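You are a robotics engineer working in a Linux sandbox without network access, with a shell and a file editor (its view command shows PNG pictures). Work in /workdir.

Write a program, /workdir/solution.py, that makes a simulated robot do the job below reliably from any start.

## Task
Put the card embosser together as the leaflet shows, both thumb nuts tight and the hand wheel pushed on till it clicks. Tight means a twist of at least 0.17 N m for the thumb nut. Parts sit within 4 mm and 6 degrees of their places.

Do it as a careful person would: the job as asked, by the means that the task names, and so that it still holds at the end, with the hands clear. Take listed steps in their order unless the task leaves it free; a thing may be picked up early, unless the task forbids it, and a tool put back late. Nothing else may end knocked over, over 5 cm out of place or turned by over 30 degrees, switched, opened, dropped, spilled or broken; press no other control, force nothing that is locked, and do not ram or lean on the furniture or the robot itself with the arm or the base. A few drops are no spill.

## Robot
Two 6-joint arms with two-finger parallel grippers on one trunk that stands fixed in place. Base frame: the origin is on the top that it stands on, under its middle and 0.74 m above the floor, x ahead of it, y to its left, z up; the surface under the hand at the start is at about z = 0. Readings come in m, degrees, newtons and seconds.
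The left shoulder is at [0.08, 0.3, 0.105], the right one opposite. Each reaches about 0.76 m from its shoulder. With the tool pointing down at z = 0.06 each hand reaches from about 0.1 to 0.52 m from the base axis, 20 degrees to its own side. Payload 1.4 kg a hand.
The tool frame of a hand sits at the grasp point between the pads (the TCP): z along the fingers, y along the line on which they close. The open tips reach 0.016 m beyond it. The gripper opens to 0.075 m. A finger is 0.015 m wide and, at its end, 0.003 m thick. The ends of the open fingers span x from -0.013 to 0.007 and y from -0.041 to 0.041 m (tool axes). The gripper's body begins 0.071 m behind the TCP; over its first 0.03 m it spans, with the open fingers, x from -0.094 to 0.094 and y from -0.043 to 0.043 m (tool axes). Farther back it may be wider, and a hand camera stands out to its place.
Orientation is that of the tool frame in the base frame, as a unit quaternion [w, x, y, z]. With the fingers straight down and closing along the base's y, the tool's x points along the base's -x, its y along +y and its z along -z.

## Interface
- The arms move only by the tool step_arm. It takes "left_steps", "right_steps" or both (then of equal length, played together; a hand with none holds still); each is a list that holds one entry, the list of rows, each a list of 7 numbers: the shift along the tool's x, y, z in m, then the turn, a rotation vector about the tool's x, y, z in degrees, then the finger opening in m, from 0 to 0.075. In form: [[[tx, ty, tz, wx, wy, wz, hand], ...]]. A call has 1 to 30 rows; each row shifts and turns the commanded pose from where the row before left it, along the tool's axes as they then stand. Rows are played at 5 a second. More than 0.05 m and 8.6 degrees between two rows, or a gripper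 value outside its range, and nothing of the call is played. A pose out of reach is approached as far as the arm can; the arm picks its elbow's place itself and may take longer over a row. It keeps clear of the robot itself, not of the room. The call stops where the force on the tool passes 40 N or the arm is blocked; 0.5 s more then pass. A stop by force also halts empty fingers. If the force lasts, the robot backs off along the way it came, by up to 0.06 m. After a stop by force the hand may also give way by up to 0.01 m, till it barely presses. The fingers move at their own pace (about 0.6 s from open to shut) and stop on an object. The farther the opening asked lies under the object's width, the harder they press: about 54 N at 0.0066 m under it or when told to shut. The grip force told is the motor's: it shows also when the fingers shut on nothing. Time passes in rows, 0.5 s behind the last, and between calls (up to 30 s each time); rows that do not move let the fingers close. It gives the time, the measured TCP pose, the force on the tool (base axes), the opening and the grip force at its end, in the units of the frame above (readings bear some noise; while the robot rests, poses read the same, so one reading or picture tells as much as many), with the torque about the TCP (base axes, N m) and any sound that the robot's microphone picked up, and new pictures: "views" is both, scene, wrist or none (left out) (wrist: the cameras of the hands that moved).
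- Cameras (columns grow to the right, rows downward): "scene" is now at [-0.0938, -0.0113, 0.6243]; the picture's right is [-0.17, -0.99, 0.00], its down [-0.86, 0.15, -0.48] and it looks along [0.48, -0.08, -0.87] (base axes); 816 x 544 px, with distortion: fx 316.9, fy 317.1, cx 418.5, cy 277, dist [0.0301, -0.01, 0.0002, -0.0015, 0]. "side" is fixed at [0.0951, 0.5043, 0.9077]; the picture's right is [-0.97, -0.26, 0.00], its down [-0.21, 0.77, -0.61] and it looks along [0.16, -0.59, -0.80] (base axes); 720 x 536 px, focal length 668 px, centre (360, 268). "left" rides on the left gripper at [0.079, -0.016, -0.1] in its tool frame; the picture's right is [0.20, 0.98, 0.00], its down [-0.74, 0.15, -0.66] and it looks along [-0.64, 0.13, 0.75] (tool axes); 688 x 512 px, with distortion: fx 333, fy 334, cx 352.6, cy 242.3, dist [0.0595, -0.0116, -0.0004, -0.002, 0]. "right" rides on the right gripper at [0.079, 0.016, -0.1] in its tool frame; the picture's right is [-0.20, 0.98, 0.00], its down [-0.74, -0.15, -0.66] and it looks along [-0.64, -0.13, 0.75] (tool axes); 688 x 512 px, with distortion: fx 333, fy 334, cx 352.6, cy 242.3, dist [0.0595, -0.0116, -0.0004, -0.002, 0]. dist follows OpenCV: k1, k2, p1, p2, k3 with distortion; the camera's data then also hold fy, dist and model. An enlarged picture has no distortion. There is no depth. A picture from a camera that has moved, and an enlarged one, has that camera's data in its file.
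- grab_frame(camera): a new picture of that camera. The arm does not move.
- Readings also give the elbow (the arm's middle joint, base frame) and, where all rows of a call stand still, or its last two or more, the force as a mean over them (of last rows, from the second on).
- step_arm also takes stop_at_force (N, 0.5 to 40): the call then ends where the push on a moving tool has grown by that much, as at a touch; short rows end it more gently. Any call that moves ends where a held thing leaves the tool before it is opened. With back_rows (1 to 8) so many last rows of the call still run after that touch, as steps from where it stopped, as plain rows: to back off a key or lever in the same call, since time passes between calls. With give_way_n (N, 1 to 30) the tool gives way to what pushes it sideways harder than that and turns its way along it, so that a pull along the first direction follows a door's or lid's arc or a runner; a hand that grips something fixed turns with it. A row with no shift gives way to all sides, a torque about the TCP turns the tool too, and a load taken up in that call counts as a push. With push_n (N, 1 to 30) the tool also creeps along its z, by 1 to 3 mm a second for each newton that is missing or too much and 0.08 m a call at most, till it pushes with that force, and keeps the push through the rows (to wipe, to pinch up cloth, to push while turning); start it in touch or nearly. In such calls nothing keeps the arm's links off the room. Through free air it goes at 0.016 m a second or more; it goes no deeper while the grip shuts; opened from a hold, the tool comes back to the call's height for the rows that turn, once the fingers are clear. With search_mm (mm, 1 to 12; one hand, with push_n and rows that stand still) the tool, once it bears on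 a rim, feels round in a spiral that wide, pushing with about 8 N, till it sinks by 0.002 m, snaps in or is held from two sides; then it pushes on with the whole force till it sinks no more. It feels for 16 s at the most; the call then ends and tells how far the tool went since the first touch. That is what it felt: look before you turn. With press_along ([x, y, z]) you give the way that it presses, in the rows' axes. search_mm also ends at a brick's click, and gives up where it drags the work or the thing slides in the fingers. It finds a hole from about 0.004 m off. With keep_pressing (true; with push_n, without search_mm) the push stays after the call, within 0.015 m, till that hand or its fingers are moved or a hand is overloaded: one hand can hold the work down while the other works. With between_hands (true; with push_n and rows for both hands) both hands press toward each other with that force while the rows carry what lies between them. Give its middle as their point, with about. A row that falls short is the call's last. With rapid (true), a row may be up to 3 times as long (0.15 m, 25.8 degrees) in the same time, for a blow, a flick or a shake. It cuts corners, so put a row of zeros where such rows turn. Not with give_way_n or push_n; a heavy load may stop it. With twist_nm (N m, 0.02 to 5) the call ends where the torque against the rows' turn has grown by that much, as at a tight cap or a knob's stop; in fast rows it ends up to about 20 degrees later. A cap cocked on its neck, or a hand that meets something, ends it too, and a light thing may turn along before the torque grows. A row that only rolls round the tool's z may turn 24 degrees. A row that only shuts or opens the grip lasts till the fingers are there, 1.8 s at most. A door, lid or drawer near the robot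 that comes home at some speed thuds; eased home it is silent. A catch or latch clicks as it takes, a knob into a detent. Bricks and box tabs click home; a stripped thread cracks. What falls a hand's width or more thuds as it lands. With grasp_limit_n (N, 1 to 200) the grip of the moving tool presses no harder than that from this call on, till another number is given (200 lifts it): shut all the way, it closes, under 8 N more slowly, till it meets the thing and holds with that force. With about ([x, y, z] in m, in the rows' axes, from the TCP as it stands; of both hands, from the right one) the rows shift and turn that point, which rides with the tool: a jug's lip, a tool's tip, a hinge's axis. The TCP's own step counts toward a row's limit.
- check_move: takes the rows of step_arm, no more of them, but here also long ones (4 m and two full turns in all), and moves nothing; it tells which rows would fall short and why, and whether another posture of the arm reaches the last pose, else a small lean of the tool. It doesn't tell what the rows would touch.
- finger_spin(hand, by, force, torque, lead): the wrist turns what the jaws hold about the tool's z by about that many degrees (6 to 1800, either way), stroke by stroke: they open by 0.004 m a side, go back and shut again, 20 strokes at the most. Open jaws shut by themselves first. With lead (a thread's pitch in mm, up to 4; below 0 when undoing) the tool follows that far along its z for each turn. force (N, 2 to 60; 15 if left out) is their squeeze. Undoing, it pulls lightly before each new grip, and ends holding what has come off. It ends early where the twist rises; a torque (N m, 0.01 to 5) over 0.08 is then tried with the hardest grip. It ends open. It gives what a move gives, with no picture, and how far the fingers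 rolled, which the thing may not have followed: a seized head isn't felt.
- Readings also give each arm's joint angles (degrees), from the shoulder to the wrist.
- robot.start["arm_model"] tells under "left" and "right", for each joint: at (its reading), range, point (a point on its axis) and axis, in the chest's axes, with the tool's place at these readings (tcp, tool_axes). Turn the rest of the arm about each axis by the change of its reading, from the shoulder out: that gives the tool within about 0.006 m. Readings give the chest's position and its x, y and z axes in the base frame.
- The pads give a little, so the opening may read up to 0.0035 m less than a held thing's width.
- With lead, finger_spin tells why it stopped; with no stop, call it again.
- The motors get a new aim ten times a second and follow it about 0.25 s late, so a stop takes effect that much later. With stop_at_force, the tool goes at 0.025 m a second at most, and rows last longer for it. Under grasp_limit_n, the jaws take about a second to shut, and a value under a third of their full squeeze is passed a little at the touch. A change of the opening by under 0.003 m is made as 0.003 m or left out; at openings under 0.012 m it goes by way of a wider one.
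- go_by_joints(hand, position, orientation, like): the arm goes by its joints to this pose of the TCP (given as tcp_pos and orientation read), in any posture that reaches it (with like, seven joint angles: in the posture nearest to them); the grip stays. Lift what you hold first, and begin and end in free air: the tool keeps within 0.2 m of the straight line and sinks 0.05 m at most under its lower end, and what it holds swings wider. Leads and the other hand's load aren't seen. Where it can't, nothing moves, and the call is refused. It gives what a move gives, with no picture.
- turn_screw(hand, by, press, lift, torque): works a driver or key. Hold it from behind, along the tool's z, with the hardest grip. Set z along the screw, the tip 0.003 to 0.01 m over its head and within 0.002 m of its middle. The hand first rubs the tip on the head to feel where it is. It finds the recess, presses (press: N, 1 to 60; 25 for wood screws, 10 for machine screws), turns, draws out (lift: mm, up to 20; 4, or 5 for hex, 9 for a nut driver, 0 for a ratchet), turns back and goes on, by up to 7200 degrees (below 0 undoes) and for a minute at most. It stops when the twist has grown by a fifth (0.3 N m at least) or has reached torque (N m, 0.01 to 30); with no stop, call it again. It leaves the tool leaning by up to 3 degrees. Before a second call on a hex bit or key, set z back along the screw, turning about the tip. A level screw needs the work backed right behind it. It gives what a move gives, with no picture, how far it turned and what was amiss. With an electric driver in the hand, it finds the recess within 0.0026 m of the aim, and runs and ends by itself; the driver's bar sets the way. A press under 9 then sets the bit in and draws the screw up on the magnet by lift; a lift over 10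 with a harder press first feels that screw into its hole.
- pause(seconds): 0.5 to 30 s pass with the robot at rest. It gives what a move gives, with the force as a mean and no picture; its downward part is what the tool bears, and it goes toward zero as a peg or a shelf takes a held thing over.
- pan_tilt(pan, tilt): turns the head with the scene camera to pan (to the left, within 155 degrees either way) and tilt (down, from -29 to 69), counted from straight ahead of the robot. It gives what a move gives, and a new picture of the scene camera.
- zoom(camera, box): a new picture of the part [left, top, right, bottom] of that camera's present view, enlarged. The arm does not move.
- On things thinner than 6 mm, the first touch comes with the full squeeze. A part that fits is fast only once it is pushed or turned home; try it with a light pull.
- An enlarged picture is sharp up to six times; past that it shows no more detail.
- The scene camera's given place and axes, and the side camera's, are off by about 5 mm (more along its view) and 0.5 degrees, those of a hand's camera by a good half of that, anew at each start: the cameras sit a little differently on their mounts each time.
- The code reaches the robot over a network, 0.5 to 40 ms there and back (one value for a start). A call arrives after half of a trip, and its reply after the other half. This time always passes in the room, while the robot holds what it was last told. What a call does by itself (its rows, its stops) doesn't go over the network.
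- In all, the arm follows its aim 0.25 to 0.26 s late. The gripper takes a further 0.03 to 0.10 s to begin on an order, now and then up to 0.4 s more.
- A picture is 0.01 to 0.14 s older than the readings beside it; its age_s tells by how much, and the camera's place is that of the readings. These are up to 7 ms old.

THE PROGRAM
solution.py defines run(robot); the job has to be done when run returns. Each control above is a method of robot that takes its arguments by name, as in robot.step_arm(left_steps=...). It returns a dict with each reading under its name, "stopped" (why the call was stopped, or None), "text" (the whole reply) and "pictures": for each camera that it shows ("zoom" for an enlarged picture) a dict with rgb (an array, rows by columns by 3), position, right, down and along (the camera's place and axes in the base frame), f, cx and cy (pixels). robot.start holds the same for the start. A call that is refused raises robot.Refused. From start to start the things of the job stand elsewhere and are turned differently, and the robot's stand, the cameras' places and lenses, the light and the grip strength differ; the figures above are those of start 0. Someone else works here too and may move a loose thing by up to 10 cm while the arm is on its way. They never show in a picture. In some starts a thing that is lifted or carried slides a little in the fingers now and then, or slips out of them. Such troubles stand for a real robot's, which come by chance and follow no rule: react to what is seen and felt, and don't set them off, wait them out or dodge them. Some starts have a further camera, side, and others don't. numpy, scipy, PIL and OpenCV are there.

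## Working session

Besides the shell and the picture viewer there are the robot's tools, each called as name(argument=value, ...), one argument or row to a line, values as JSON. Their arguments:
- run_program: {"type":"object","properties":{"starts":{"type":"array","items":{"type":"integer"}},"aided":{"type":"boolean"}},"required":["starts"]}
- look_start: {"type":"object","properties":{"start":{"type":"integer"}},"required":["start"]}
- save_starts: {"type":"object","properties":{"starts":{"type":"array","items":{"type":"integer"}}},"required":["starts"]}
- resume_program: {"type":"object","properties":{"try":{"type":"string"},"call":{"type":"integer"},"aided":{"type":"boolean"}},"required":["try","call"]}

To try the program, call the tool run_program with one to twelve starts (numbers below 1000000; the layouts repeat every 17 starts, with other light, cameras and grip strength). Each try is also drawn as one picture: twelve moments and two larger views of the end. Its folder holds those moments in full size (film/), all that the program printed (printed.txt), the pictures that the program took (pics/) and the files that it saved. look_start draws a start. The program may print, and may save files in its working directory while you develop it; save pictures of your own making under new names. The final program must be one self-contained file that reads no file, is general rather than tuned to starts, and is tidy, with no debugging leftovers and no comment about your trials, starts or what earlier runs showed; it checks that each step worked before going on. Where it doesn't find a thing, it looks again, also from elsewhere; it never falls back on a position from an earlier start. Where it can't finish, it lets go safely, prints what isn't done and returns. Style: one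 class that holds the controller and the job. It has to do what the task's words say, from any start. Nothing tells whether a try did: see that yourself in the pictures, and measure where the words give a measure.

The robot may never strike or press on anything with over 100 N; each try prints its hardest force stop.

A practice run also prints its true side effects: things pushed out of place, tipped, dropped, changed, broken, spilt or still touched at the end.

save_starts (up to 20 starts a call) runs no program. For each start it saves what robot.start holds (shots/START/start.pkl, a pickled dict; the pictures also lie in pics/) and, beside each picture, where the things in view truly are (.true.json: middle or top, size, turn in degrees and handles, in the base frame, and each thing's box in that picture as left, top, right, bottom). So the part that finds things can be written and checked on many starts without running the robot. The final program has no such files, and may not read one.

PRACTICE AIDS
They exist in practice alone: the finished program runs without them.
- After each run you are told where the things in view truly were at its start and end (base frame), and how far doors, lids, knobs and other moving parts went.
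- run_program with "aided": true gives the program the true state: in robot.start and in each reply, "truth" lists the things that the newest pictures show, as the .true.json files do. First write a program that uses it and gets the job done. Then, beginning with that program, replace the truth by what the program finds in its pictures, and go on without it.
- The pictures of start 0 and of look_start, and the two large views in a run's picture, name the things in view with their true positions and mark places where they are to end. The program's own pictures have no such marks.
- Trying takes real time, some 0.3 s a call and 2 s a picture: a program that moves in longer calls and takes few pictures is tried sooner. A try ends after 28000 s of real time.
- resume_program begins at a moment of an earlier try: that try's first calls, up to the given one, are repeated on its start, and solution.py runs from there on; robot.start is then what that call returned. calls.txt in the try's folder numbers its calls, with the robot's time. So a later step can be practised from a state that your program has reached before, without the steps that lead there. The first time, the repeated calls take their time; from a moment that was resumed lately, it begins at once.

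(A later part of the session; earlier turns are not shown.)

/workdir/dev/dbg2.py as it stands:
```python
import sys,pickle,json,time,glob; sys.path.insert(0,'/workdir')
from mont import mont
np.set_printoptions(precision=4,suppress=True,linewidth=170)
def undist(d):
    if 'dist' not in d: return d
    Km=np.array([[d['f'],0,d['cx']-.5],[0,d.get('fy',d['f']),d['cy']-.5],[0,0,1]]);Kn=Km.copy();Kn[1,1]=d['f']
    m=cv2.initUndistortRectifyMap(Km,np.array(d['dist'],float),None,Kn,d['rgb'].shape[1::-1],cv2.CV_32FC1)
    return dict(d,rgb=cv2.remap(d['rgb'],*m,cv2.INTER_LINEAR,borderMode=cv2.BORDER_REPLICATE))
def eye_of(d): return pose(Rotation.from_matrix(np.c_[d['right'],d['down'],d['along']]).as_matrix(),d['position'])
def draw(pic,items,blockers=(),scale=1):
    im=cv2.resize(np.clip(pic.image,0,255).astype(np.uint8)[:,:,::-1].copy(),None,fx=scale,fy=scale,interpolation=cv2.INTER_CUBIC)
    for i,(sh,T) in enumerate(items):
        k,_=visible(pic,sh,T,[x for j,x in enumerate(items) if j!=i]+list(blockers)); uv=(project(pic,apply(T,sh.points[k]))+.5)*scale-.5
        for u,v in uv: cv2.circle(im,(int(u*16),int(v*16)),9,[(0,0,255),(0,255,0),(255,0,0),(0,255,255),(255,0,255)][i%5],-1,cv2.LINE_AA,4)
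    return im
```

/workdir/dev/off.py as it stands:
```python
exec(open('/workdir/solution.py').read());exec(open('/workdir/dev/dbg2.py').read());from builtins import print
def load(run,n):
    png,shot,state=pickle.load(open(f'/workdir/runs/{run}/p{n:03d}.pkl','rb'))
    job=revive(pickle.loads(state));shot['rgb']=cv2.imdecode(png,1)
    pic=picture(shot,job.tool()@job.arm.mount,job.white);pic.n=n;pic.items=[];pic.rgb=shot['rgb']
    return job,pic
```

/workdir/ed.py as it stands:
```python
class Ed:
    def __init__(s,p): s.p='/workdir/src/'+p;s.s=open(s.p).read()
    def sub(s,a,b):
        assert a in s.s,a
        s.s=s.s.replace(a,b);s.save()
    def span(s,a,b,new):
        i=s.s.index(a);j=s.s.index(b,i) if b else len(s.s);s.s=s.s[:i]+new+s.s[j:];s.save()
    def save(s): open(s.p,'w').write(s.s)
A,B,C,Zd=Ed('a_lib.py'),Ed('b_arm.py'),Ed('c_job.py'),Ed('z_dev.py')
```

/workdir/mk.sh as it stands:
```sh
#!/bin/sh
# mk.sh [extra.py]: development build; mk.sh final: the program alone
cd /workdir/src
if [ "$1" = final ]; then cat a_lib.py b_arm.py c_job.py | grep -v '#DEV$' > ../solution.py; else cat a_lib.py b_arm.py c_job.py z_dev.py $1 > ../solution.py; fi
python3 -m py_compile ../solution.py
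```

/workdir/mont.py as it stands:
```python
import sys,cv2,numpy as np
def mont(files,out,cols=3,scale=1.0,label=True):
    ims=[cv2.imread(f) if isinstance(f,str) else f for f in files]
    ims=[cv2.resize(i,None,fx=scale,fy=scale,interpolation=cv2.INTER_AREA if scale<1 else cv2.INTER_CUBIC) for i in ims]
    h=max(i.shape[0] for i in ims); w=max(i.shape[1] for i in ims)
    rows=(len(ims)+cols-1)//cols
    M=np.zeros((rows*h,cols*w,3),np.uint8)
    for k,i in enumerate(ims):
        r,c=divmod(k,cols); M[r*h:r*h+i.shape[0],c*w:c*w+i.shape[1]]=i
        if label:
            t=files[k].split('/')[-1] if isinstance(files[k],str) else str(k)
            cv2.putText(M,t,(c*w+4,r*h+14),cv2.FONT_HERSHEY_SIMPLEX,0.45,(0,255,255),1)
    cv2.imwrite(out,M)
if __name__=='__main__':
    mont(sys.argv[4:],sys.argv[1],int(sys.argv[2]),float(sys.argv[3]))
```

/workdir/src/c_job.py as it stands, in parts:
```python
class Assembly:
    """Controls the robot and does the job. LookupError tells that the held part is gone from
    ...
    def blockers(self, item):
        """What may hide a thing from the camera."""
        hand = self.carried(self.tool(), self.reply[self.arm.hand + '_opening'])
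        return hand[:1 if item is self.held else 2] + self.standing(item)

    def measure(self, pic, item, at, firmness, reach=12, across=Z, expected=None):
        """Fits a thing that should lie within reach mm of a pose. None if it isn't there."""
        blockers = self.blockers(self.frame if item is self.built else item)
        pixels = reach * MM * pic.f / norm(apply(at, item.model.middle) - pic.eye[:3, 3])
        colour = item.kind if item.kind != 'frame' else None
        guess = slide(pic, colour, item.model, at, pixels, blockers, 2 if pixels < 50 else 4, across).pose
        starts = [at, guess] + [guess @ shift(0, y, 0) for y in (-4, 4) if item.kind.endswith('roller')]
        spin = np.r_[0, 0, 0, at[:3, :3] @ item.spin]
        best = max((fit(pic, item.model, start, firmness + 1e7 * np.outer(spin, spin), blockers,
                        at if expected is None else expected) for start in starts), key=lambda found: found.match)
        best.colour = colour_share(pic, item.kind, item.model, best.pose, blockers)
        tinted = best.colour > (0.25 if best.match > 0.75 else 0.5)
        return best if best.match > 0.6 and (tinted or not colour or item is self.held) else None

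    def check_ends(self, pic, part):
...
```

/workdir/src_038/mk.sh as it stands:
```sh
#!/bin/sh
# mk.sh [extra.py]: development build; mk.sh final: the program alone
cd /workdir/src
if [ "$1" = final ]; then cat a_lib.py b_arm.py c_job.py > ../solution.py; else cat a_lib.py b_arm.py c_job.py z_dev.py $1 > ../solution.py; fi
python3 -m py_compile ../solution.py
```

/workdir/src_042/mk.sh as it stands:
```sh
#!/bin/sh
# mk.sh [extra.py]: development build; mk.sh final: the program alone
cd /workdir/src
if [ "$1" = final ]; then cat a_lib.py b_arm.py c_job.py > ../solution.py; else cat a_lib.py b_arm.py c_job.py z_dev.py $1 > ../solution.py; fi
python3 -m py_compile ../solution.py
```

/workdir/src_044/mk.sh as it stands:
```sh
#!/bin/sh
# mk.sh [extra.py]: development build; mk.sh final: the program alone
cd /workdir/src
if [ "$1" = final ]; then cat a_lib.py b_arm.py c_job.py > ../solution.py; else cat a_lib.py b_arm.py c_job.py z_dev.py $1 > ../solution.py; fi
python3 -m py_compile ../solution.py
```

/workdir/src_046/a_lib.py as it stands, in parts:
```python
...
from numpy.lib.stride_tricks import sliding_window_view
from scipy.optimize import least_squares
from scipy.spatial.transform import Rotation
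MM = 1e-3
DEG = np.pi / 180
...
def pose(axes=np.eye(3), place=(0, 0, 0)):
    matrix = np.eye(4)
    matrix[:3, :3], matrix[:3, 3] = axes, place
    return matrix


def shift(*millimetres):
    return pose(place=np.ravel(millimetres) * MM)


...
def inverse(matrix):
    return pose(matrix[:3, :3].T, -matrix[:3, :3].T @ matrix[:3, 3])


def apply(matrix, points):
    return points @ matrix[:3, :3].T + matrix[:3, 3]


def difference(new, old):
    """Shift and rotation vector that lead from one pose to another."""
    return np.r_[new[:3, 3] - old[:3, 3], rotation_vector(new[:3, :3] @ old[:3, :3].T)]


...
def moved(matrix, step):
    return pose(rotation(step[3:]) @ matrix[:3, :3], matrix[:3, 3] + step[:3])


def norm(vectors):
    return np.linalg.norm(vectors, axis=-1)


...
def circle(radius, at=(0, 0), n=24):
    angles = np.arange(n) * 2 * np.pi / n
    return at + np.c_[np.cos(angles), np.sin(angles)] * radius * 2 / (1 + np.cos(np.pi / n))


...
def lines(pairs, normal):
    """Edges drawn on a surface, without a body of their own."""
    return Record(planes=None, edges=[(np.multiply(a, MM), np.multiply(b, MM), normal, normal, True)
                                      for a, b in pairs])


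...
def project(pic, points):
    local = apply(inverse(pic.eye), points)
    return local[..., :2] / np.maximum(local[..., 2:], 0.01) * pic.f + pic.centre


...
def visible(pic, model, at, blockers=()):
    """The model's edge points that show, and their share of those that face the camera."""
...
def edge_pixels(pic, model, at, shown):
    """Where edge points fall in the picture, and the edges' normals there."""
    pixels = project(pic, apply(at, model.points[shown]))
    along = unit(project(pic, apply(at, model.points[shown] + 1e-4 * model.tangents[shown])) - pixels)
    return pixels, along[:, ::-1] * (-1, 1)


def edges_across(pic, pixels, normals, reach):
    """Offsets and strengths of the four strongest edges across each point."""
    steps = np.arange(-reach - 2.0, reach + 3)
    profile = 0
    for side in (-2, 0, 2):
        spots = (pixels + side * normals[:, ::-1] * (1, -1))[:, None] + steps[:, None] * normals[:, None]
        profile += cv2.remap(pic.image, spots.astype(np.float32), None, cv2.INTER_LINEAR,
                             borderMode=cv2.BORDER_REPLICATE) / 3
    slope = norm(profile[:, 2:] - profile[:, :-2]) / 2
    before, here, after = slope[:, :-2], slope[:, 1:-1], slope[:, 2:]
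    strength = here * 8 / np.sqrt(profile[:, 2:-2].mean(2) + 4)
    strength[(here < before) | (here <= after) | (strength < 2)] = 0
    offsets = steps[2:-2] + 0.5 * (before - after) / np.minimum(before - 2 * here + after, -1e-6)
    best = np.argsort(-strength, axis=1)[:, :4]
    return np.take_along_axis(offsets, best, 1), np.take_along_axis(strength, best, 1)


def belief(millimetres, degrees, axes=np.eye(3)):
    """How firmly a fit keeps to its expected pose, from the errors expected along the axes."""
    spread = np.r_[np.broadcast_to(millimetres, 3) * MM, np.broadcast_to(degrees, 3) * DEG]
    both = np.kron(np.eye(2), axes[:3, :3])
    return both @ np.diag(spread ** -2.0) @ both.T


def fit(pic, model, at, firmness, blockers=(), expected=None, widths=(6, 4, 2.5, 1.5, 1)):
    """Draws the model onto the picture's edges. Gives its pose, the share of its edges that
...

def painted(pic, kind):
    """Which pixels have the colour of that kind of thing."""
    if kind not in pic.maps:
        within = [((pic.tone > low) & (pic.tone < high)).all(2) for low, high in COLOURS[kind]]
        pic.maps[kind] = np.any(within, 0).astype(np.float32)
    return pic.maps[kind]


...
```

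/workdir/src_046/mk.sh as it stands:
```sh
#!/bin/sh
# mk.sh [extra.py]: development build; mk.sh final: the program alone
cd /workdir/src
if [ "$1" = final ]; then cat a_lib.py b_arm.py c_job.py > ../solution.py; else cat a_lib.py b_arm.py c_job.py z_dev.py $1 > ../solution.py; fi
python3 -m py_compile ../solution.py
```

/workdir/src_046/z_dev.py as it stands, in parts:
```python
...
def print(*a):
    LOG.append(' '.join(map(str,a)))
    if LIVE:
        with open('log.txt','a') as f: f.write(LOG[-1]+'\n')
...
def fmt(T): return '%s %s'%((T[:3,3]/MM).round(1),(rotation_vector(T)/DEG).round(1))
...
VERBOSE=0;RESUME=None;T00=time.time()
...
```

View /workdir/v/a.png

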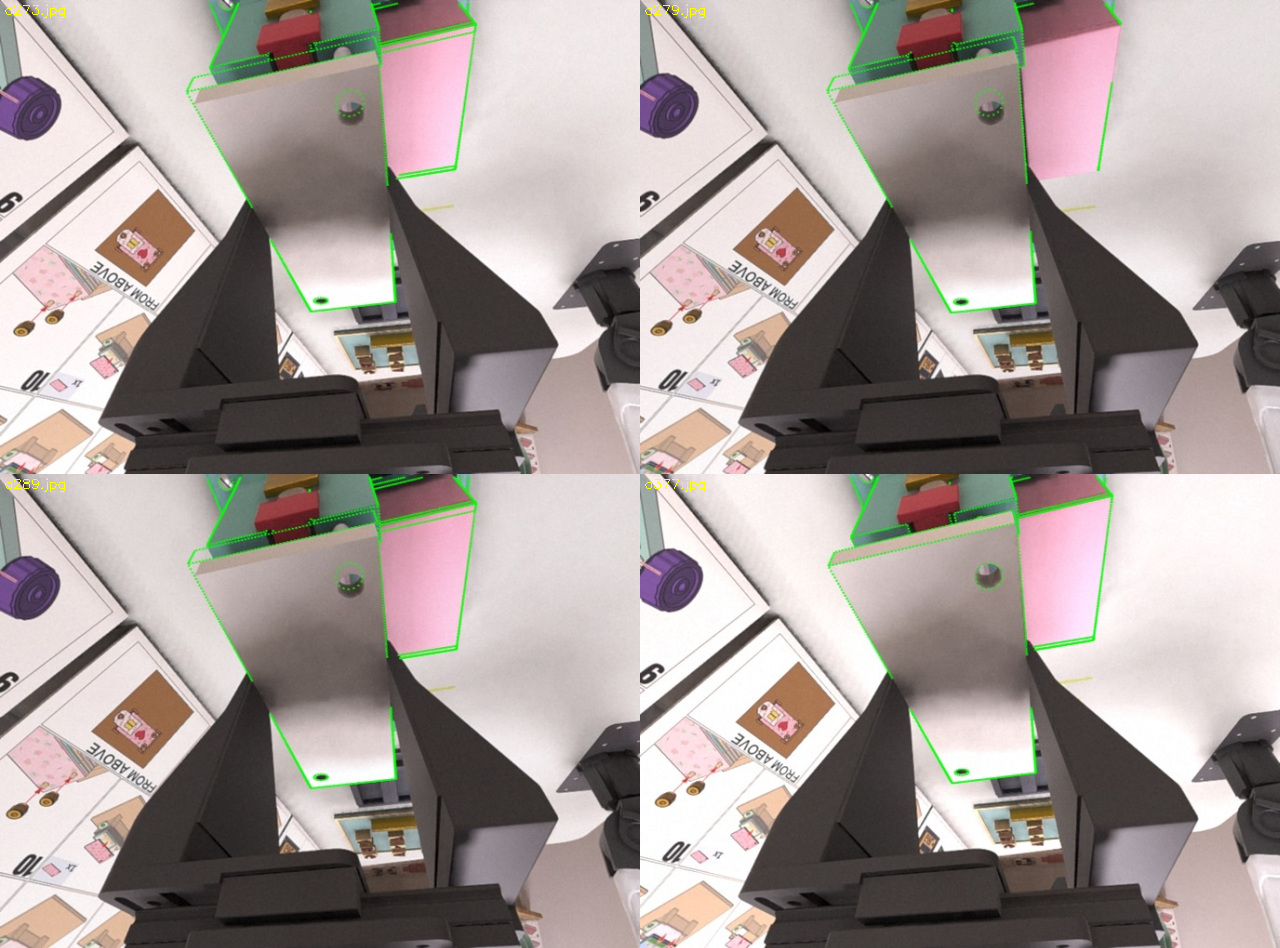

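```bash
cd /workdir; cat > /tmp/e.py <<'EOF'
from ed import *
A.sub('''def edges_across(pic, pixels, normals, reach):
    """Offsets and strengths of the four strongest edges across each point."""''','''def edge_motion(pic, model, at, shown, normals):
    """How far edge points move along their normals as the model shifts and turns about its middle."""
    points = apply(at, model.points[shown])
    local = apply(inverse(pic.eye), points)
    pull = np.c_[normals, -(normals * local[:, :2]).sum(1) / local[:, 2]] * pic.f / local[:, 2:]
    pull = pull @ pic.eye[:3, :3].T
    return np.c_[pull, np.cross(points - apply(at, model.middle), pull)]


def edges_across(pic, pixels, normals, reach, count=4):
    """Offsets and strengths of the strongest edges across each point."""''')
A.sub("best = np.argsort(-strength, axis=1)[:, :4]","best = np.argsort(-strength, axis=1)[:, :count]")
A.span("            local = apply(inverse(pic.eye), points)\n            pull = np.c_[normals","def painted(",'''            jacobian = edge_motion(pic, model, at, shown, normals)
            step = np.linalg.solve(jacobian.T @ (jacobian * weight[:, None]) + firmness,
                                   jacobian.T @ (weight * miss) + firmness @ difference(expected, at @ middle))
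            at = moved(at @ middle, step) @ inverse(middle)
    found = (np.abs(miss) < tolerance(pic, model, points)) & (weight > 0)
    return Record(pose=at, share=share, match=found.mean(), evidence=found.sum() - 1.5 * (~found).sum())


def tolerance(pic, model, points):
    return max(1.5, model.rough * pic.f / apply(inverse(pic.eye), points)[:, 2].mean())


def refit(pic, model, found, firmness, blockers, expected, reach=30):
    """A fit can stick where the edges that match leave the model loose in some way. This tries
    each such way, by up to reach pixels, for a place where the other edges match too."""
    if not 0.45 < found.match < 0.95:
        return found
    middle = pose(place=model.middle)
    shown, _ = visible(pic, model, found.pose, blockers)
    pixels, normals = edge_pixels(pic, model, found.pose, shown)
    offsets, strengths = edges_across(pic, pixels, normals, reach, 6)
    offsets[strengths == 0] = np.inf
    motion = edge_motion(pic, model, found.pose, shown, normals)
    within = tolerance(pic, model, apply(found.pose, model.points[shown]))
    missed = np.abs(offsets).min(1) > within
    ways = eigh(motion[missed].T @ motion[missed], motion[~missed].T @ motion[~missed] + 5 * firmness)[1].T
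    steps = np.array([way * size / (np.quantile(np.abs(motion @ way), 0.97) + 1e-9)
                      for way in ways[-3:] for size in np.arange(-reach, reach + 1.0)])
    scores = np.exp(-0.5 * (np.abs(offsets - (steps @ motion.T)[..., None]).min(2) / within) ** 2).sum(1)
    if scores.max() < scores[reach] + 0.015 * len(shown):
        return found
    start = moved(found.pose @ middle, steps[scores.argmax()]) @ inverse(middle)
    other = fit(pic, model, start, firmness, blockers, expected, (2.5, 1.5, 1))
    if other.match > found.match + 0.015 and other.evidence > found.evidence:
        return refit(pic, model, other, firmness, blockers, expected, reach)
    return found


''')
A.sub("from scipy.optimize import least_squares","from scipy.linalg import eigh\nfrom scipy.optimize import least_squares")
C.sub('''        spin = np.r_[0, 0, 0, at[:3, :3] @ item.spin]
        best = max((fit(pic, item.model, start, firmness + 1e7 * np.outer(spin, spin), blockers,
                        at if expected is None else expected) for start in starts), key=lambda found: found.match)
''','''        spin = np.r_[0, 0, 0, at[:3, :3] @ item.spin]
        terms = firmness + 1e7 * np.outer(spin, spin), blockers, at if expected is None else expected
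        best = max((fit(pic, item.model, start, *terms) for start in starts), key=lambda found: found.match)
        first=best#DEV
        best = refit(pic, item.model, best, *terms)
        best.first=first#DEV
''')
EOF
python3 /tmp/e.py; ./mk.sh; cat > dev/t31.py <<'EOF'
import sys,glob,time
from off import *
for run in sys.argv[1].split(','):
  ns=list(map(int,sys.argv[2:])) or [int(p[-7:-4]) for p in sorted(glob.glob(f'/workdir/runs/{run}/p[0-9][0-9][0-9].pkl'))]
  cnt=0;t0=time.time()
  for n in ns:
    job,pic=load(run,n)
    if job.site is None or n<20: continue
    res=[]
    if job.held is not None:
        part,tool=job.held,job.tool()
        firm=belief((5, 1.5, 5), (3, 10, 3), tool) if part.gauged is None else belief((3,3,.02),.2,pic.eye)
        res.append((part,Assembly.measure(job,pic,part,tool@part.grip,firm,10,pic.eye[:3,2])))
    if norm((job.tool()-job.site)[:2,3])<0.13:
        res.append((job.built,Assembly.measure(job,pic,job.built,job.frame.pose,belief(3,.7),10,pic.eye[:3,2],job.site)))
    for it,f in res:
        cnt+=1
        if f and (f.first is not f or sys.argv[2:]):
            d=difference(f.pose@pose(place=it.model.middle),f.first.pose@pose(place=it.model.middle))
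            print(run,n,it.kind,'%.2f->%.2f ev %.0f->%.0f share %.2f'%(f.first.match,f.match,f.first.evidence,f.evidence,f.share),(d[:3]/MM).round(1),(d[3:]/DEG).round(1),('site '+fmt(inverse(job.site)@f.pose)) if it is job.built else '')
  print(run,cnt,'fits %.0fs'%(time.time()-t0))
EOF
cd dev; python3 t31.py 048_start100 618 621 627 629 643 697; python3 t31.py 048_start108 262 265 273 279 289 377
```

```text
048_start100 618 hand wheel 0.95->0.95 ev 324->324 share 1.00 [0. 0. 0.] [0. 0. 0.] 
048_start100 618 frame 0.70->0.70 ev 184->184 share 0.22 [0. 0. 0.] [0. 0. 0.] site [ 3.7  0.2 -0.4] [ 0.5 -0.4 -0.1]
048_start100 621 hand wheel 0.93->0.93 ev 308->308 share 0.99 [0. 0. 0.] [0. 0. 0.] 
048_start100 621 frame 0.76->0.76 ev 257->257 share 0.19 [0. 0. 0.] [0. 0. 0.] site [-1.8 -0.3 -1.1] [ 0.5 -0.5 -2.8]
048_start100 627 hand wheel 0.94->0.94 ev 314->314 share 1.00 [0. 0. 0.] [0. 0. 0.] 
048_start100 627 frame 0.74->0.74 ev 230->230 share 0.20 [0. 0. 0.] [0. 0. 0.] site [ 0.1  1.4 -1. ] [ 0.5 -0.   0.2]
048_start100 629 hand wheel 0.94->0.94 ev 302->302 share 0.95 [0. 0. 0.] [0. 0. 0.] 
048_start100 629 frame 0.76->0.76 ev 273->273 share 0.22 [0. 0. 0.] [0. 0. 0.] site [-0.7  0.4  0.2] [0.3 0.  0.2]
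048_start100 643 hand wheel 0.94->0.94 ev 304->304 share 0.95 [0. 0. 0.] [0. 0. 0.] 
048_start100 643 frame 0.76->0.76 ev 303->303 share 0.22 [0. 0. 0.] [0. 0. 0.] site [-1.3  0.2 -0.8] [0.2 0.3 0.2]
048_start100 697 hand wheel 0.93->0.93 ev 304->304 share 1.00 [0. 0. 0.] [0. 0. 0.] 
048_start100 697 frame 0.89->0.89 ev 456->456 share 0.18 [0. 0. 0.] [0. 0. 0.] site [-0.9  1.5  5.9] [ 0.9  0.1 -0.1]
048_start100 12 fits 2s
048_start108 262 bridge plate 0.79->0.79 ev 210->210 share 0.90 [0. 0. 0.] [0. 0. 0.] 
048_start108 262 frame 0.85->0.85 ev 208->208 share 0.11 [0. 0. 0.] [0. 0. 0.] site [0.7 0.5 0.4] [ 0.5  0.  -0.2]
048_start108 265 bridge plate 0.82->0.82 ev 250->250 share 0.90 [0. 0. 0.] [0. 0. 0.] 
048_start108 265 frame 0.92->0.92 ev 353->353 share 0.15 [0. 0. 0.] [0. 0. 0.] site [ 0.3 -0.6 -0.3] [-0.3 -0.  -0.4]
048_start108 273 bridge plate 0.76->0.76 ev 181->181 share 0.90 [0. 0. 0.] [0. 0. 0.] 
048_start108 273 frame 0.80->0.80 ev 306->306 share 0.21 [0. 0. 0.] [0. 0. 0.] site [ 0.6 -0.2 -0.6] [ 0.  -0.1 -0.5]
048_start108 279 bridge plate 0.79->0.79 ev 217->217 share 0.90 [0. 0. 0.] [0. 0. 0.] 
048_start108 279 frame 0.97->0.97 ev 234->234 share 0.08 [0. 0. 0.] [0. 0. 0.] site [ 0.2  0.2 -1.8] [-0.1 -0.1 -0.2]
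048_start108 289 bridge plate 0.78->0.78 ev 195->195 share 0.90 [0. 0. 0.] [0. 0. 0.] 
048_start108 289 frame 0.82->0.82 ev 362->362 share 0.22 [0. 0. 0.] [0. 0. 0.] site [ 0.4 -0.3  0.1] [-0.  -0.1 -0.5]
048_start108 377 bridge plate 0.91->0.91 ev 344->344 share 0.90 [0. 0. 0.] [0. 0. 0.] 
048_start108 377 frame 0.80->0.80 ev 281->281 share 0.19 [0. 0. 0.] [0. 0. 0.] site [ 0.4 -0.1 -0.2] [ 0.  -0.  -0.4]
048_start108 12 fits 2s
```

```bash
cd /workdir/dev; cat > t32.py <<'EOF'
import sys
from off import *
def dbg(run,n,which):
    job,pic=load(run,n)
    if which=='held':
        it,tool=job.held,job.tool();firm=belief((5, 1.5, 5), (3, 10, 3), tool)
        f=Assembly.measure(job,pic,it,tool@it.grip,firm,10,pic.eye[:3,2]);blk=job.blockers(it)
    else:
        it=job.built;firm=belief(3,.7);f=Assembly.measure(job,pic,it,job.frame.pose,firm,10,pic.eye[:3,2],job.site);blk=job.blockers(job.frame)
    model=it.model;reach=30
    shown, _ = visible(pic, model, f.pose, blk)
    pixels, normals = edge_pixels(pic, model, f.pose, shown)
    offsets, strengths = edges_across(pic, pixels, normals, reach, 6)
    offsets[strengths == 0] = np.inf
    motion = edge_motion(pic, model, f.pose, shown, normals)
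    missed = np.abs(offsets).min(1) > 1.5
    print(run,n,len(shown),missed.sum(),pic.f)
    ev,ways = eigh(motion[missed].T @ motion[missed], motion[~missed].T @ motion[~missed] + 5 * firm)
    for e,way in zip(ev[-3:],ways.T[-3:]):
        way=way/np.quantile(np.abs(motion@way),.97)
        steps=np.outer(np.arange(-30,31,2.),way)
        sc=np.exp(-0.5 * (np.abs(offsets - (steps @ motion.T)[..., None]).min(2) / 1.5) ** 2).sum(1)
        print('%.2f'%e,way[:3]*30/MM,way[3:]*30/DEG,sc.round().astype(int))
dbg('048_start100',627,'f');dbg('048_start100',618,'f');dbg('048_start108',273,'held')
EOF
python3 t32.py
```

```text
048_start100 627 586 145 342.3
0.38 [-1.4047  3.2616 -5.1258] [4.0091 7.9993 6.7694] [117 127 120 123 133 137 149 159 167 222 283 303 320 326 383 444 416 359 327 291 262 246 243 253 243 219 237 252 229 218 233]
0.40 [14.0794  0.2461  3.281 ] [  1.4141 -23.8779   2.8826] [192 206 223 240 255 266 274 286 294 299 300 304 321 355 405 444 429 394 353 311 281 258 239 228 218 206 197 189 183 178 177]
2.01 [-7.8547  1.0761  0.1276] [ -1.4588 -12.9617  -0.4694] [278 284 291 302 308 313 323 332 337 346 361 376 397 418 432 444 436 436 423 407 398 386 376 367 353 339 330 327 323 321 318]
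048_start100 618 738 229 342.3
0.62 [-20.3789  -1.7705   0.1394] [ 0.4568 -3.5191 -6.8758] [280 272 261 257 261 273 289 282 297 336 358 356 365 390 459 506 456 383 347 336 325 307 295 292 258 246 226 201 201 203 212]
1.56 [29.2801 -4.1437 -4.8223] [ 3.2693 -9.1346  0.4032] [312 327 338 335 319 325 329 321 319 315 339 359 387 428 477 506 491 456 423 396 371 348 327 309 292 285 290 290 272 263 255]
3.20 [-4.4555  0.8341 -1.9425] [-1.2623 -7.8074  0.1382] [416 419 423 429 435 443 451 458 463 469 477 486 494 499 502 506 498 488 475 466 455 446 435 430 424 418 414 408 403 399 393]
048_start108 273 446 107 342.3
0.47 [-2.349  -1.2819  1.3871] [-1.2857 -6.3366 -4.1655] [141 150 159 163 169 172 178 188 196 211 230 245 261 286 314 328 318 286 258 239 224 212 199 188 180 173 167 161 154 148 142]
0.66 [-0.7837  2.0846 -6.9106] [  2.5713 -26.6313   0.7661] [193 197 205 214 223 231 240 246 251 250 253 261 273 289 311 328 307 280 257 242 234 221 208 197 191 190 186 181 177 178 180]
1.44 [-0.3465 -9.9268  8.0405] [-3.3788 17.2591 -0.1243] [164 169 172 174 180 188 194 202 204 208 219 235 259 287 316 328 310 281 265 249 229 212 205 204 200 192 187 184 181 175 169]
```

```bash
cd /workdir; cat > /tmp/e.py <<'EOF'
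from ed import *
A.span("def refit(","def painted(",'''def refit(pic, model, found, firmness, blockers, expected):
    """A fit can stick with some edges on the wrong lines. This lets many nearby poses settle
    in a quick, linear way, and fits again from the best if more edges match there."""
    if not 0.45 < found.match < 0.95:
        return found
    middle = pose(place=model.middle)
    shown, _ = visible(pic, model, found.pose, blockers)
    shown = shown[::len(shown) // 200 + 1]
    pixels, normals = edge_pixels(pic, model, found.pose, shown)
    offsets, strengths = edges_across(pic, pixels, normals, 30, 6)
    offsets[strengths == 0] = 999
    motion = edge_motion(pic, model, found.pose, shown, normals)
    spread = 3 * np.linalg.inv(firmness + motion.T @ motion / len(motion) / 5 ** 2)
    steps = np.random.default_rng(0).multivariate_normal(np.zeros(6), spread, 150, method='eigh')
    steps[0] = 0
    pull = firmness @ difference(expected @ middle, found.pose @ middle)
    for width in (5, 4, 3, 2.5, 2, 1.5, 1.5):
        misses = offsets - (steps @ motion.T)[..., None]
        miss = np.take_along_axis(misses, np.abs(misses).argmin(2)[..., None], 2)[..., 0]
        weight = 1 / (1 + (miss / width) ** 2) ** 2
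        weighed = motion.T * weight[:, None] / width ** 2
        steps += np.linalg.solve(weighed @ motion + firmness, weighed @ miss[..., None]
                                 + (pull - steps @ firmness)[..., None])[..., 0]
    scores = weight.mean(1)
    if scores.max() < scores[0] + 0.015:
        return found
    start = moved(found.pose @ middle, steps[scores.argmax()]) @ inverse(middle)
    other = fit(pic, model, start, firmness, blockers, expected, (2.5, 1.5, 1))
    if other.match > found.match + 0.015 and other.evidence > found.evidence:
        return refit(pic, model, other, firmness, blockers, expected)
    return found


''')
A.sub("from scipy.linalg import eigh\n","")
A.span("    found = (np.abs(miss) < tolerance","def refit(",'''    depth = apply(inverse(pic.eye), points)[:, 2].mean()
    found = (np.abs(miss) < max(1.5, model.rough * pic.f / depth)) & (weight > 0)
    return Record(pose=at, share=share, match=found.mean(), evidence=found.sum() - 1.5 * (~found).sum())


''')
EOF
python3 /tmp/e.py; ./mk.sh; cd dev; python3 t31.py 048_start100 618 621 627 629 643 697; python3 t31.py 048_start108 262 265 273 279 289 377
```

```text
048_start100 618 hand wheel 0.95->0.95 ev 324->324 share 1.00 [0. 0. 0.] [0. 0. 0.] 
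048_start100 618 frame 0.70->0.70 ev 184->184 share 0.22 [0. 0. 0.] [0. 0. 0.] site [ 3.7  0.2 -0.4] [ 0.5 -0.4 -0.1]
048_start100 621 hand wheel 0.93->0.93 ev 308->308 share 0.99 [0. 0. 0.] [0. 0. 0.] 
048_start100 621 frame 0.76->0.76 ev 257->257 share 0.19 [0. 0. 0.] [0. 0. 0.] site [-1.8 -0.3 -1.1] [ 0.5 -0.5 -2.8]
048_start100 627 hand wheel 0.94->0.94 ev 314->314 share 1.00 [0. 0. 0.] [0. 0. 0.] 
048_start100 627 frame 0.74->0.74 ev 230->230 share 0.20 [0. 0. 0.] [0. 0. 0.] site [ 0.1  1.4 -1. ] [ 0.5 -0.   0.2]
048_start100 629 hand wheel 0.94->0.94 ev 302->302 share 0.95 [0. 0. 0.] [0. 0. 0.] 
048_start100 629 frame 0.76->0.76 ev 273->273 share 0.22 [0. 0. 0.] [0. 0. 0.] site [-0.7  0.4  0.2] [0.3 0.  0.2]
048_start100 643 hand wheel 0.94->0.94 ev 304->304 share 0.95 [0. 0. 0.] [0. 0. 0.] 
048_start100 643 frame 0.76->0.76 ev 303->303 share 0.22 [0. 0. 0.] [0. 0. 0.] site [-1.3  0.2 -0.8] [0.2 0.3 0.2]
048_start100 697 hand wheel 0.93->0.93 ev 304->304 share 1.00 [0. 0. 0.] [0. 0. 0.] 
048_start100 697 frame 0.89->0.89 ev 456->456 share 0.18 [0. 0. 0.] [0. 0. 0.] site [-0.9  1.5  5.9] [ 0.9  0.1 -0.1]
048_start100 12 fits 2s
048_start108 262 bridge plate 0.79->0.96 ev 210->406 share 0.90 [ 0.1  3.5 -0.6] [-0.6 -0.5 -0.1] 
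048_start108 262 frame 0.85->0.85 ev 208->208 share 0.11 [0. 0. 0.] [0. 0. 0.] site [0.7 0.5 0.4] [ 0.5  0.  -0.2]
048_start108 265 bridge plate 0.82->0.94 ev 250->386 share 0.90 [ 0.1  3.4 -0.6] [-0.7 -0.5 -0.1] 
048_start108 265 frame 0.92->0.92 ev 353->353 share 0.15 [0. 0. 0.] [0. 0. 0.] site [ 0.3 -0.6 -0.3] [-0.3 -0.  -0.4]
048_start108 273 bridge plate 0.76->0.93 ev 181->374 share 0.90 [ 0.2  3.5 -0.6] [-0.6 -0.5 -0.1] 
048_start108 273 frame 0.80->0.80 ev 306->306 share 0.21 [0. 0. 0.] [0. 0. 0.] site [ 0.6 -0.2 -0.6] [ 0.  -0.1 -0.5]
048_start108 279 bridge plate 0.79->0.96 ev 217->406 share 0.90 [ 0.1  3.3 -0.5] [-0.7 -0.5 -0.1] 
048_start108 279 frame 0.97->0.97 ev 234->234 share 0.08 [0. 0. 0.] [0. 0. 0.] site [ 0.2  0.2 -1.8] [-0.1 -0.1 -0.2]
048_start108 289 bridge plate 0.78->0.94 ev 195->384 share 0.90 [ 0.1  3.2 -0.6] [-0.6 -0.6 -0.1] 
048_start108 289 frame 0.82->0.82 ev 362->362 share 0.22 [0. 0. 0.] [0. 0. 0.] site [ 0.4 -0.3  0.1] [-0.  -0.1 -0.5]
048_start108 377 bridge plate 0.91->0.91 ev 344->344 share 0.90 [0. 0. 0.] [0. 0. 0.] 
048_start108 377 frame 0.80->0.80 ev 281->281 share 0.19 [0. 0. 0.] [0. 0. 0.] site [ 0.4 -0.1 -0.2] [ 0.  -0.  -0.4]
048_start108 12 fits 2s
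```

```bash
cd /workdir/dev; cat > t32.py <<'EOF'
import sys
from off import *
def dbg(run,n):
    job,pic=load(run,n)
    it=job.built;firmness=belief(3,.7);found=Assembly.measure(job,pic,it,job.frame.pose,firmness,10,pic.eye[:3,2],job.site);blockers=job.blockers(job.frame)
    good=fit(pic,it.model,job.site@shift(0,0,8),firmness,blockers,job.site);expected=job.site
    model=it.model
    middle = pose(place=model.middle)
    shown, _ = visible(pic, model, found.pose, blockers)
    shown = shown[::len(shown) // 200 + 1]
    pixels, normals = edge_pixels(pic, model, found.pose, shown)
    offsets, strengths = edges_across(pic, pixels, normals, 30, 6)
    offsets[strengths == 0] = 999
    motion = edge_motion(pic, model, found.pose, shown, normals)
    spread = 3 * np.linalg.inv(firmness + motion.T @ motion / len(motion) / 5 ** 2)
    print(np.sqrt(np.diag(spread))/np.repeat([MM,DEG],3))
    steps = np.random.default_rng(0).multivariate_normal(np.zeros(6), spread, 150, method='eigh')
    steps[0] = 0;steps[1]=difference(good.pose@middle,found.pose@middle)
    print('good',steps[1]/np.repeat([MM,DEG],3),np.quantile(np.abs(motion@steps[1]),[.5,.7,.8,.9,1]))
    pull = firmness @ difference(expected @ middle, found.pose @ middle)
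    for width in (5, 4, 3, 2.5, 2, 1.5, 1.5):
        misses = offsets - (steps @ motion.T)[..., None]
        miss = np.take_along_axis(misses, np.abs(misses).argmin(2)[..., None], 2)[..., 0]
        weight = 1 / (1 + (miss / width) ** 2) ** 2
        weighed = motion.T * weight[:, None] / width ** 2
        steps += np.linalg.solve(weighed @ motion + firmness, weighed @ miss[..., None]
                                 + (pull - steps @ firmness)[..., None])[..., 0]
    scores = weight.mean(1)
    print(scores[:2],np.sort(scores)[-8:],steps[1]/np.repeat([MM,DEG],3))
    im=pic.rgb[:,:,::-1].copy()
    for T,c in((found.pose,(0,0,255)),(good.pose,(0,255,0))):
        k,_=visible(pic,model,T,blockers)
        for u,v in project(pic,apply(T,model.points[k])): cv2.circle(im,(int(u*16),int(v*16)),7,c,-1,cv2.LINE_AA,4)
    cv2.imwrite('/workdir/v/b%d.png'%n,cv2.resize(im[:260],None,fx=2,fy=2,interpolation=cv2.INTER_CUBIC))
dbg('048_start100',627);dbg('048_start100',618)
EOF
python3 t32.py; cd ..; python3 mont.py v/a.png 1 1 v/b627.png v/b618.png
```

```text
[4.9226 2.1603 3.4863 1.1453 1.2097 1.1895]
good [-0.773   0.0601  7.7643  0.3302  0.2786 -0.2253] [ 0.7389  1.1746  1.9813 33.5974 53.5294]
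[0.6196 0.598 ] [0.6111 0.6113 0.6144 0.6148 0.6176 0.6196 0.6268 0.6289] [-1.3051  0.1227  9.316   0.2777  0.5277 -0.2007]
[4.9897 2.341  3.3564 1.1335 1.2069 1.1764]
good [-3.7114  0.7631  7.6472  0.0291  0.1177  0.1841] [ 0.8784  1.5846  3.2705 32.4424 50.3901]
[0.5709 0.5239] [0.521  0.5224 0.5239 0.5239 0.5271 0.5549 0.5709 0.5746] [-2.3281  0.5161  5.7631 -0.0242 -0.2063  0.1657]
```

View /workdir/v/a.png

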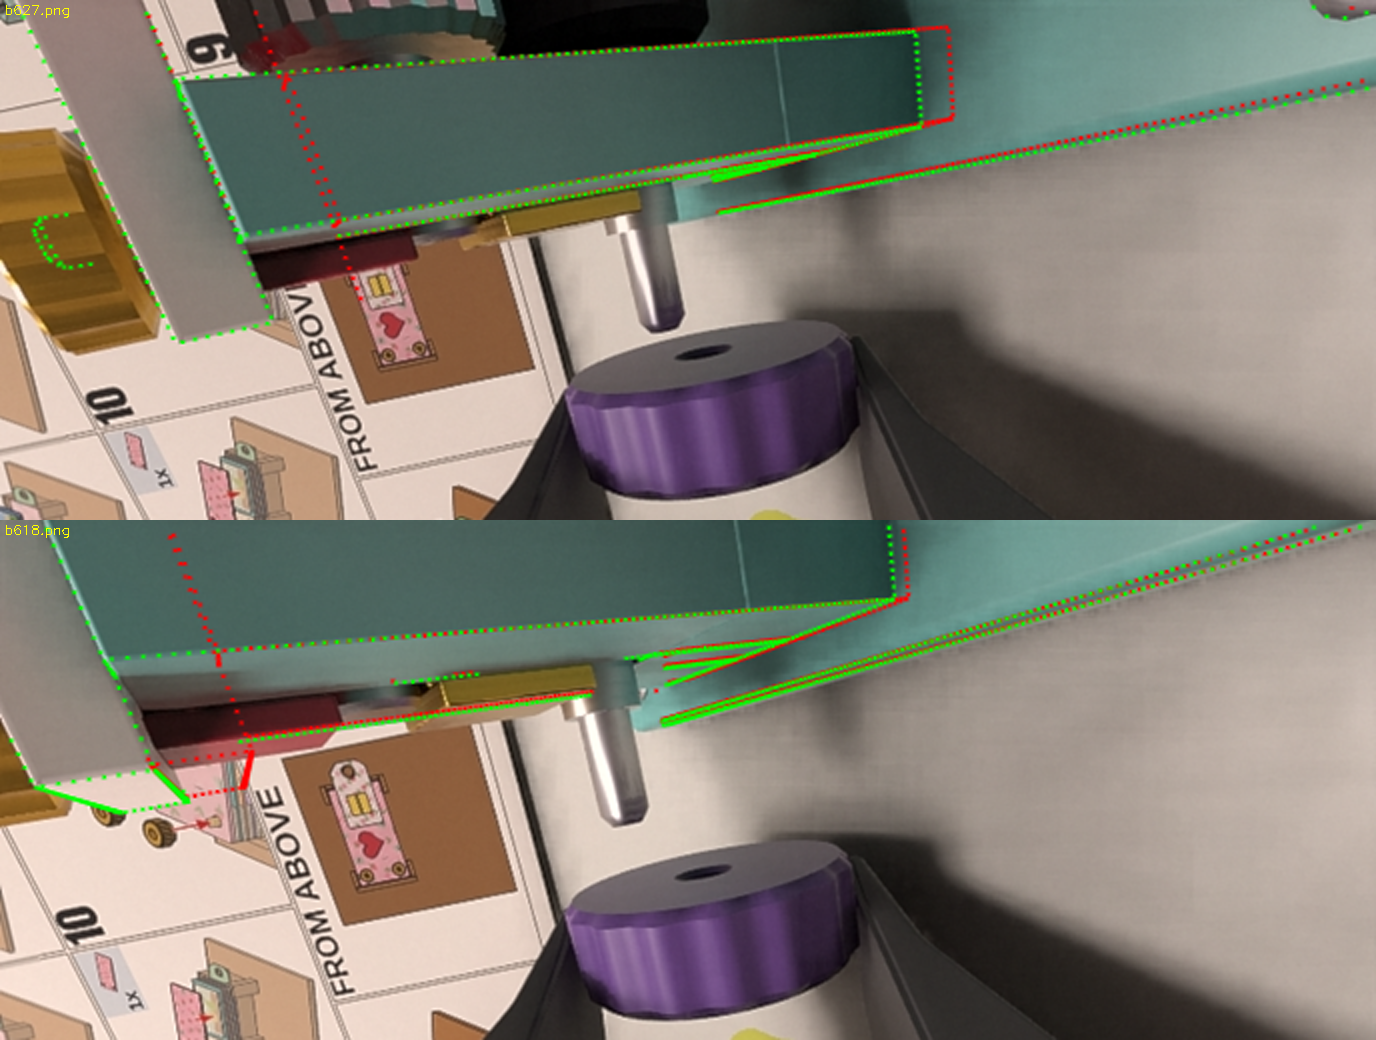

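```bash
cd /workdir; cat > /tmp/e.py <<'EOF'
from ed import *
C.sub('''for y in (-4, 4) if item.kind.endswith('roller')]
''','''for y in (-4, 4) if item.kind.endswith('roller')]
        starts += [expected @ shift(0, 0, z) for z in (-8, -4, 4, 8) if expected is not None]
''')
C.sub("        first=best#DEV\n","        first=max((fit(pic, item.model, start, *terms) for start in starts[:2 if expected is not None else 9]), key=lambda found: found.match) if VERBOSE==2 else best#DEV\n")
EOF
python3 /tmp/e.py; ./mk.sh; cd dev; sed -i 's/^from off import \*/from off import *\nimport off;off.VERBOSE=2/; s/if f and (f.first is not f or sys.argv\[2:\]):/if f and (f.match>f.first.match+.03 or sys.argv[2:]):/' t31.py; (python3 t31.py 048_start100,048_start101,048_start102,048_start103,048_start104,048_start105 > /tmp/a.txt &  python3 t31.py 048_start106,048_start107,048_start108,048_start109,048_start110,048_start111 > /tmp/b.txt; wait); cat /tmp/a.txt /tmp/b.txt | sed 's/048_start//; s/  */ /g' | cut -c1-150 | head -150; wc -l /tmp/a.txt /tmp/b.txt
```

```text
Still running in the background as job /tmp/bash_jobs.1000/9929f6b6e065 (pid 9870).
```

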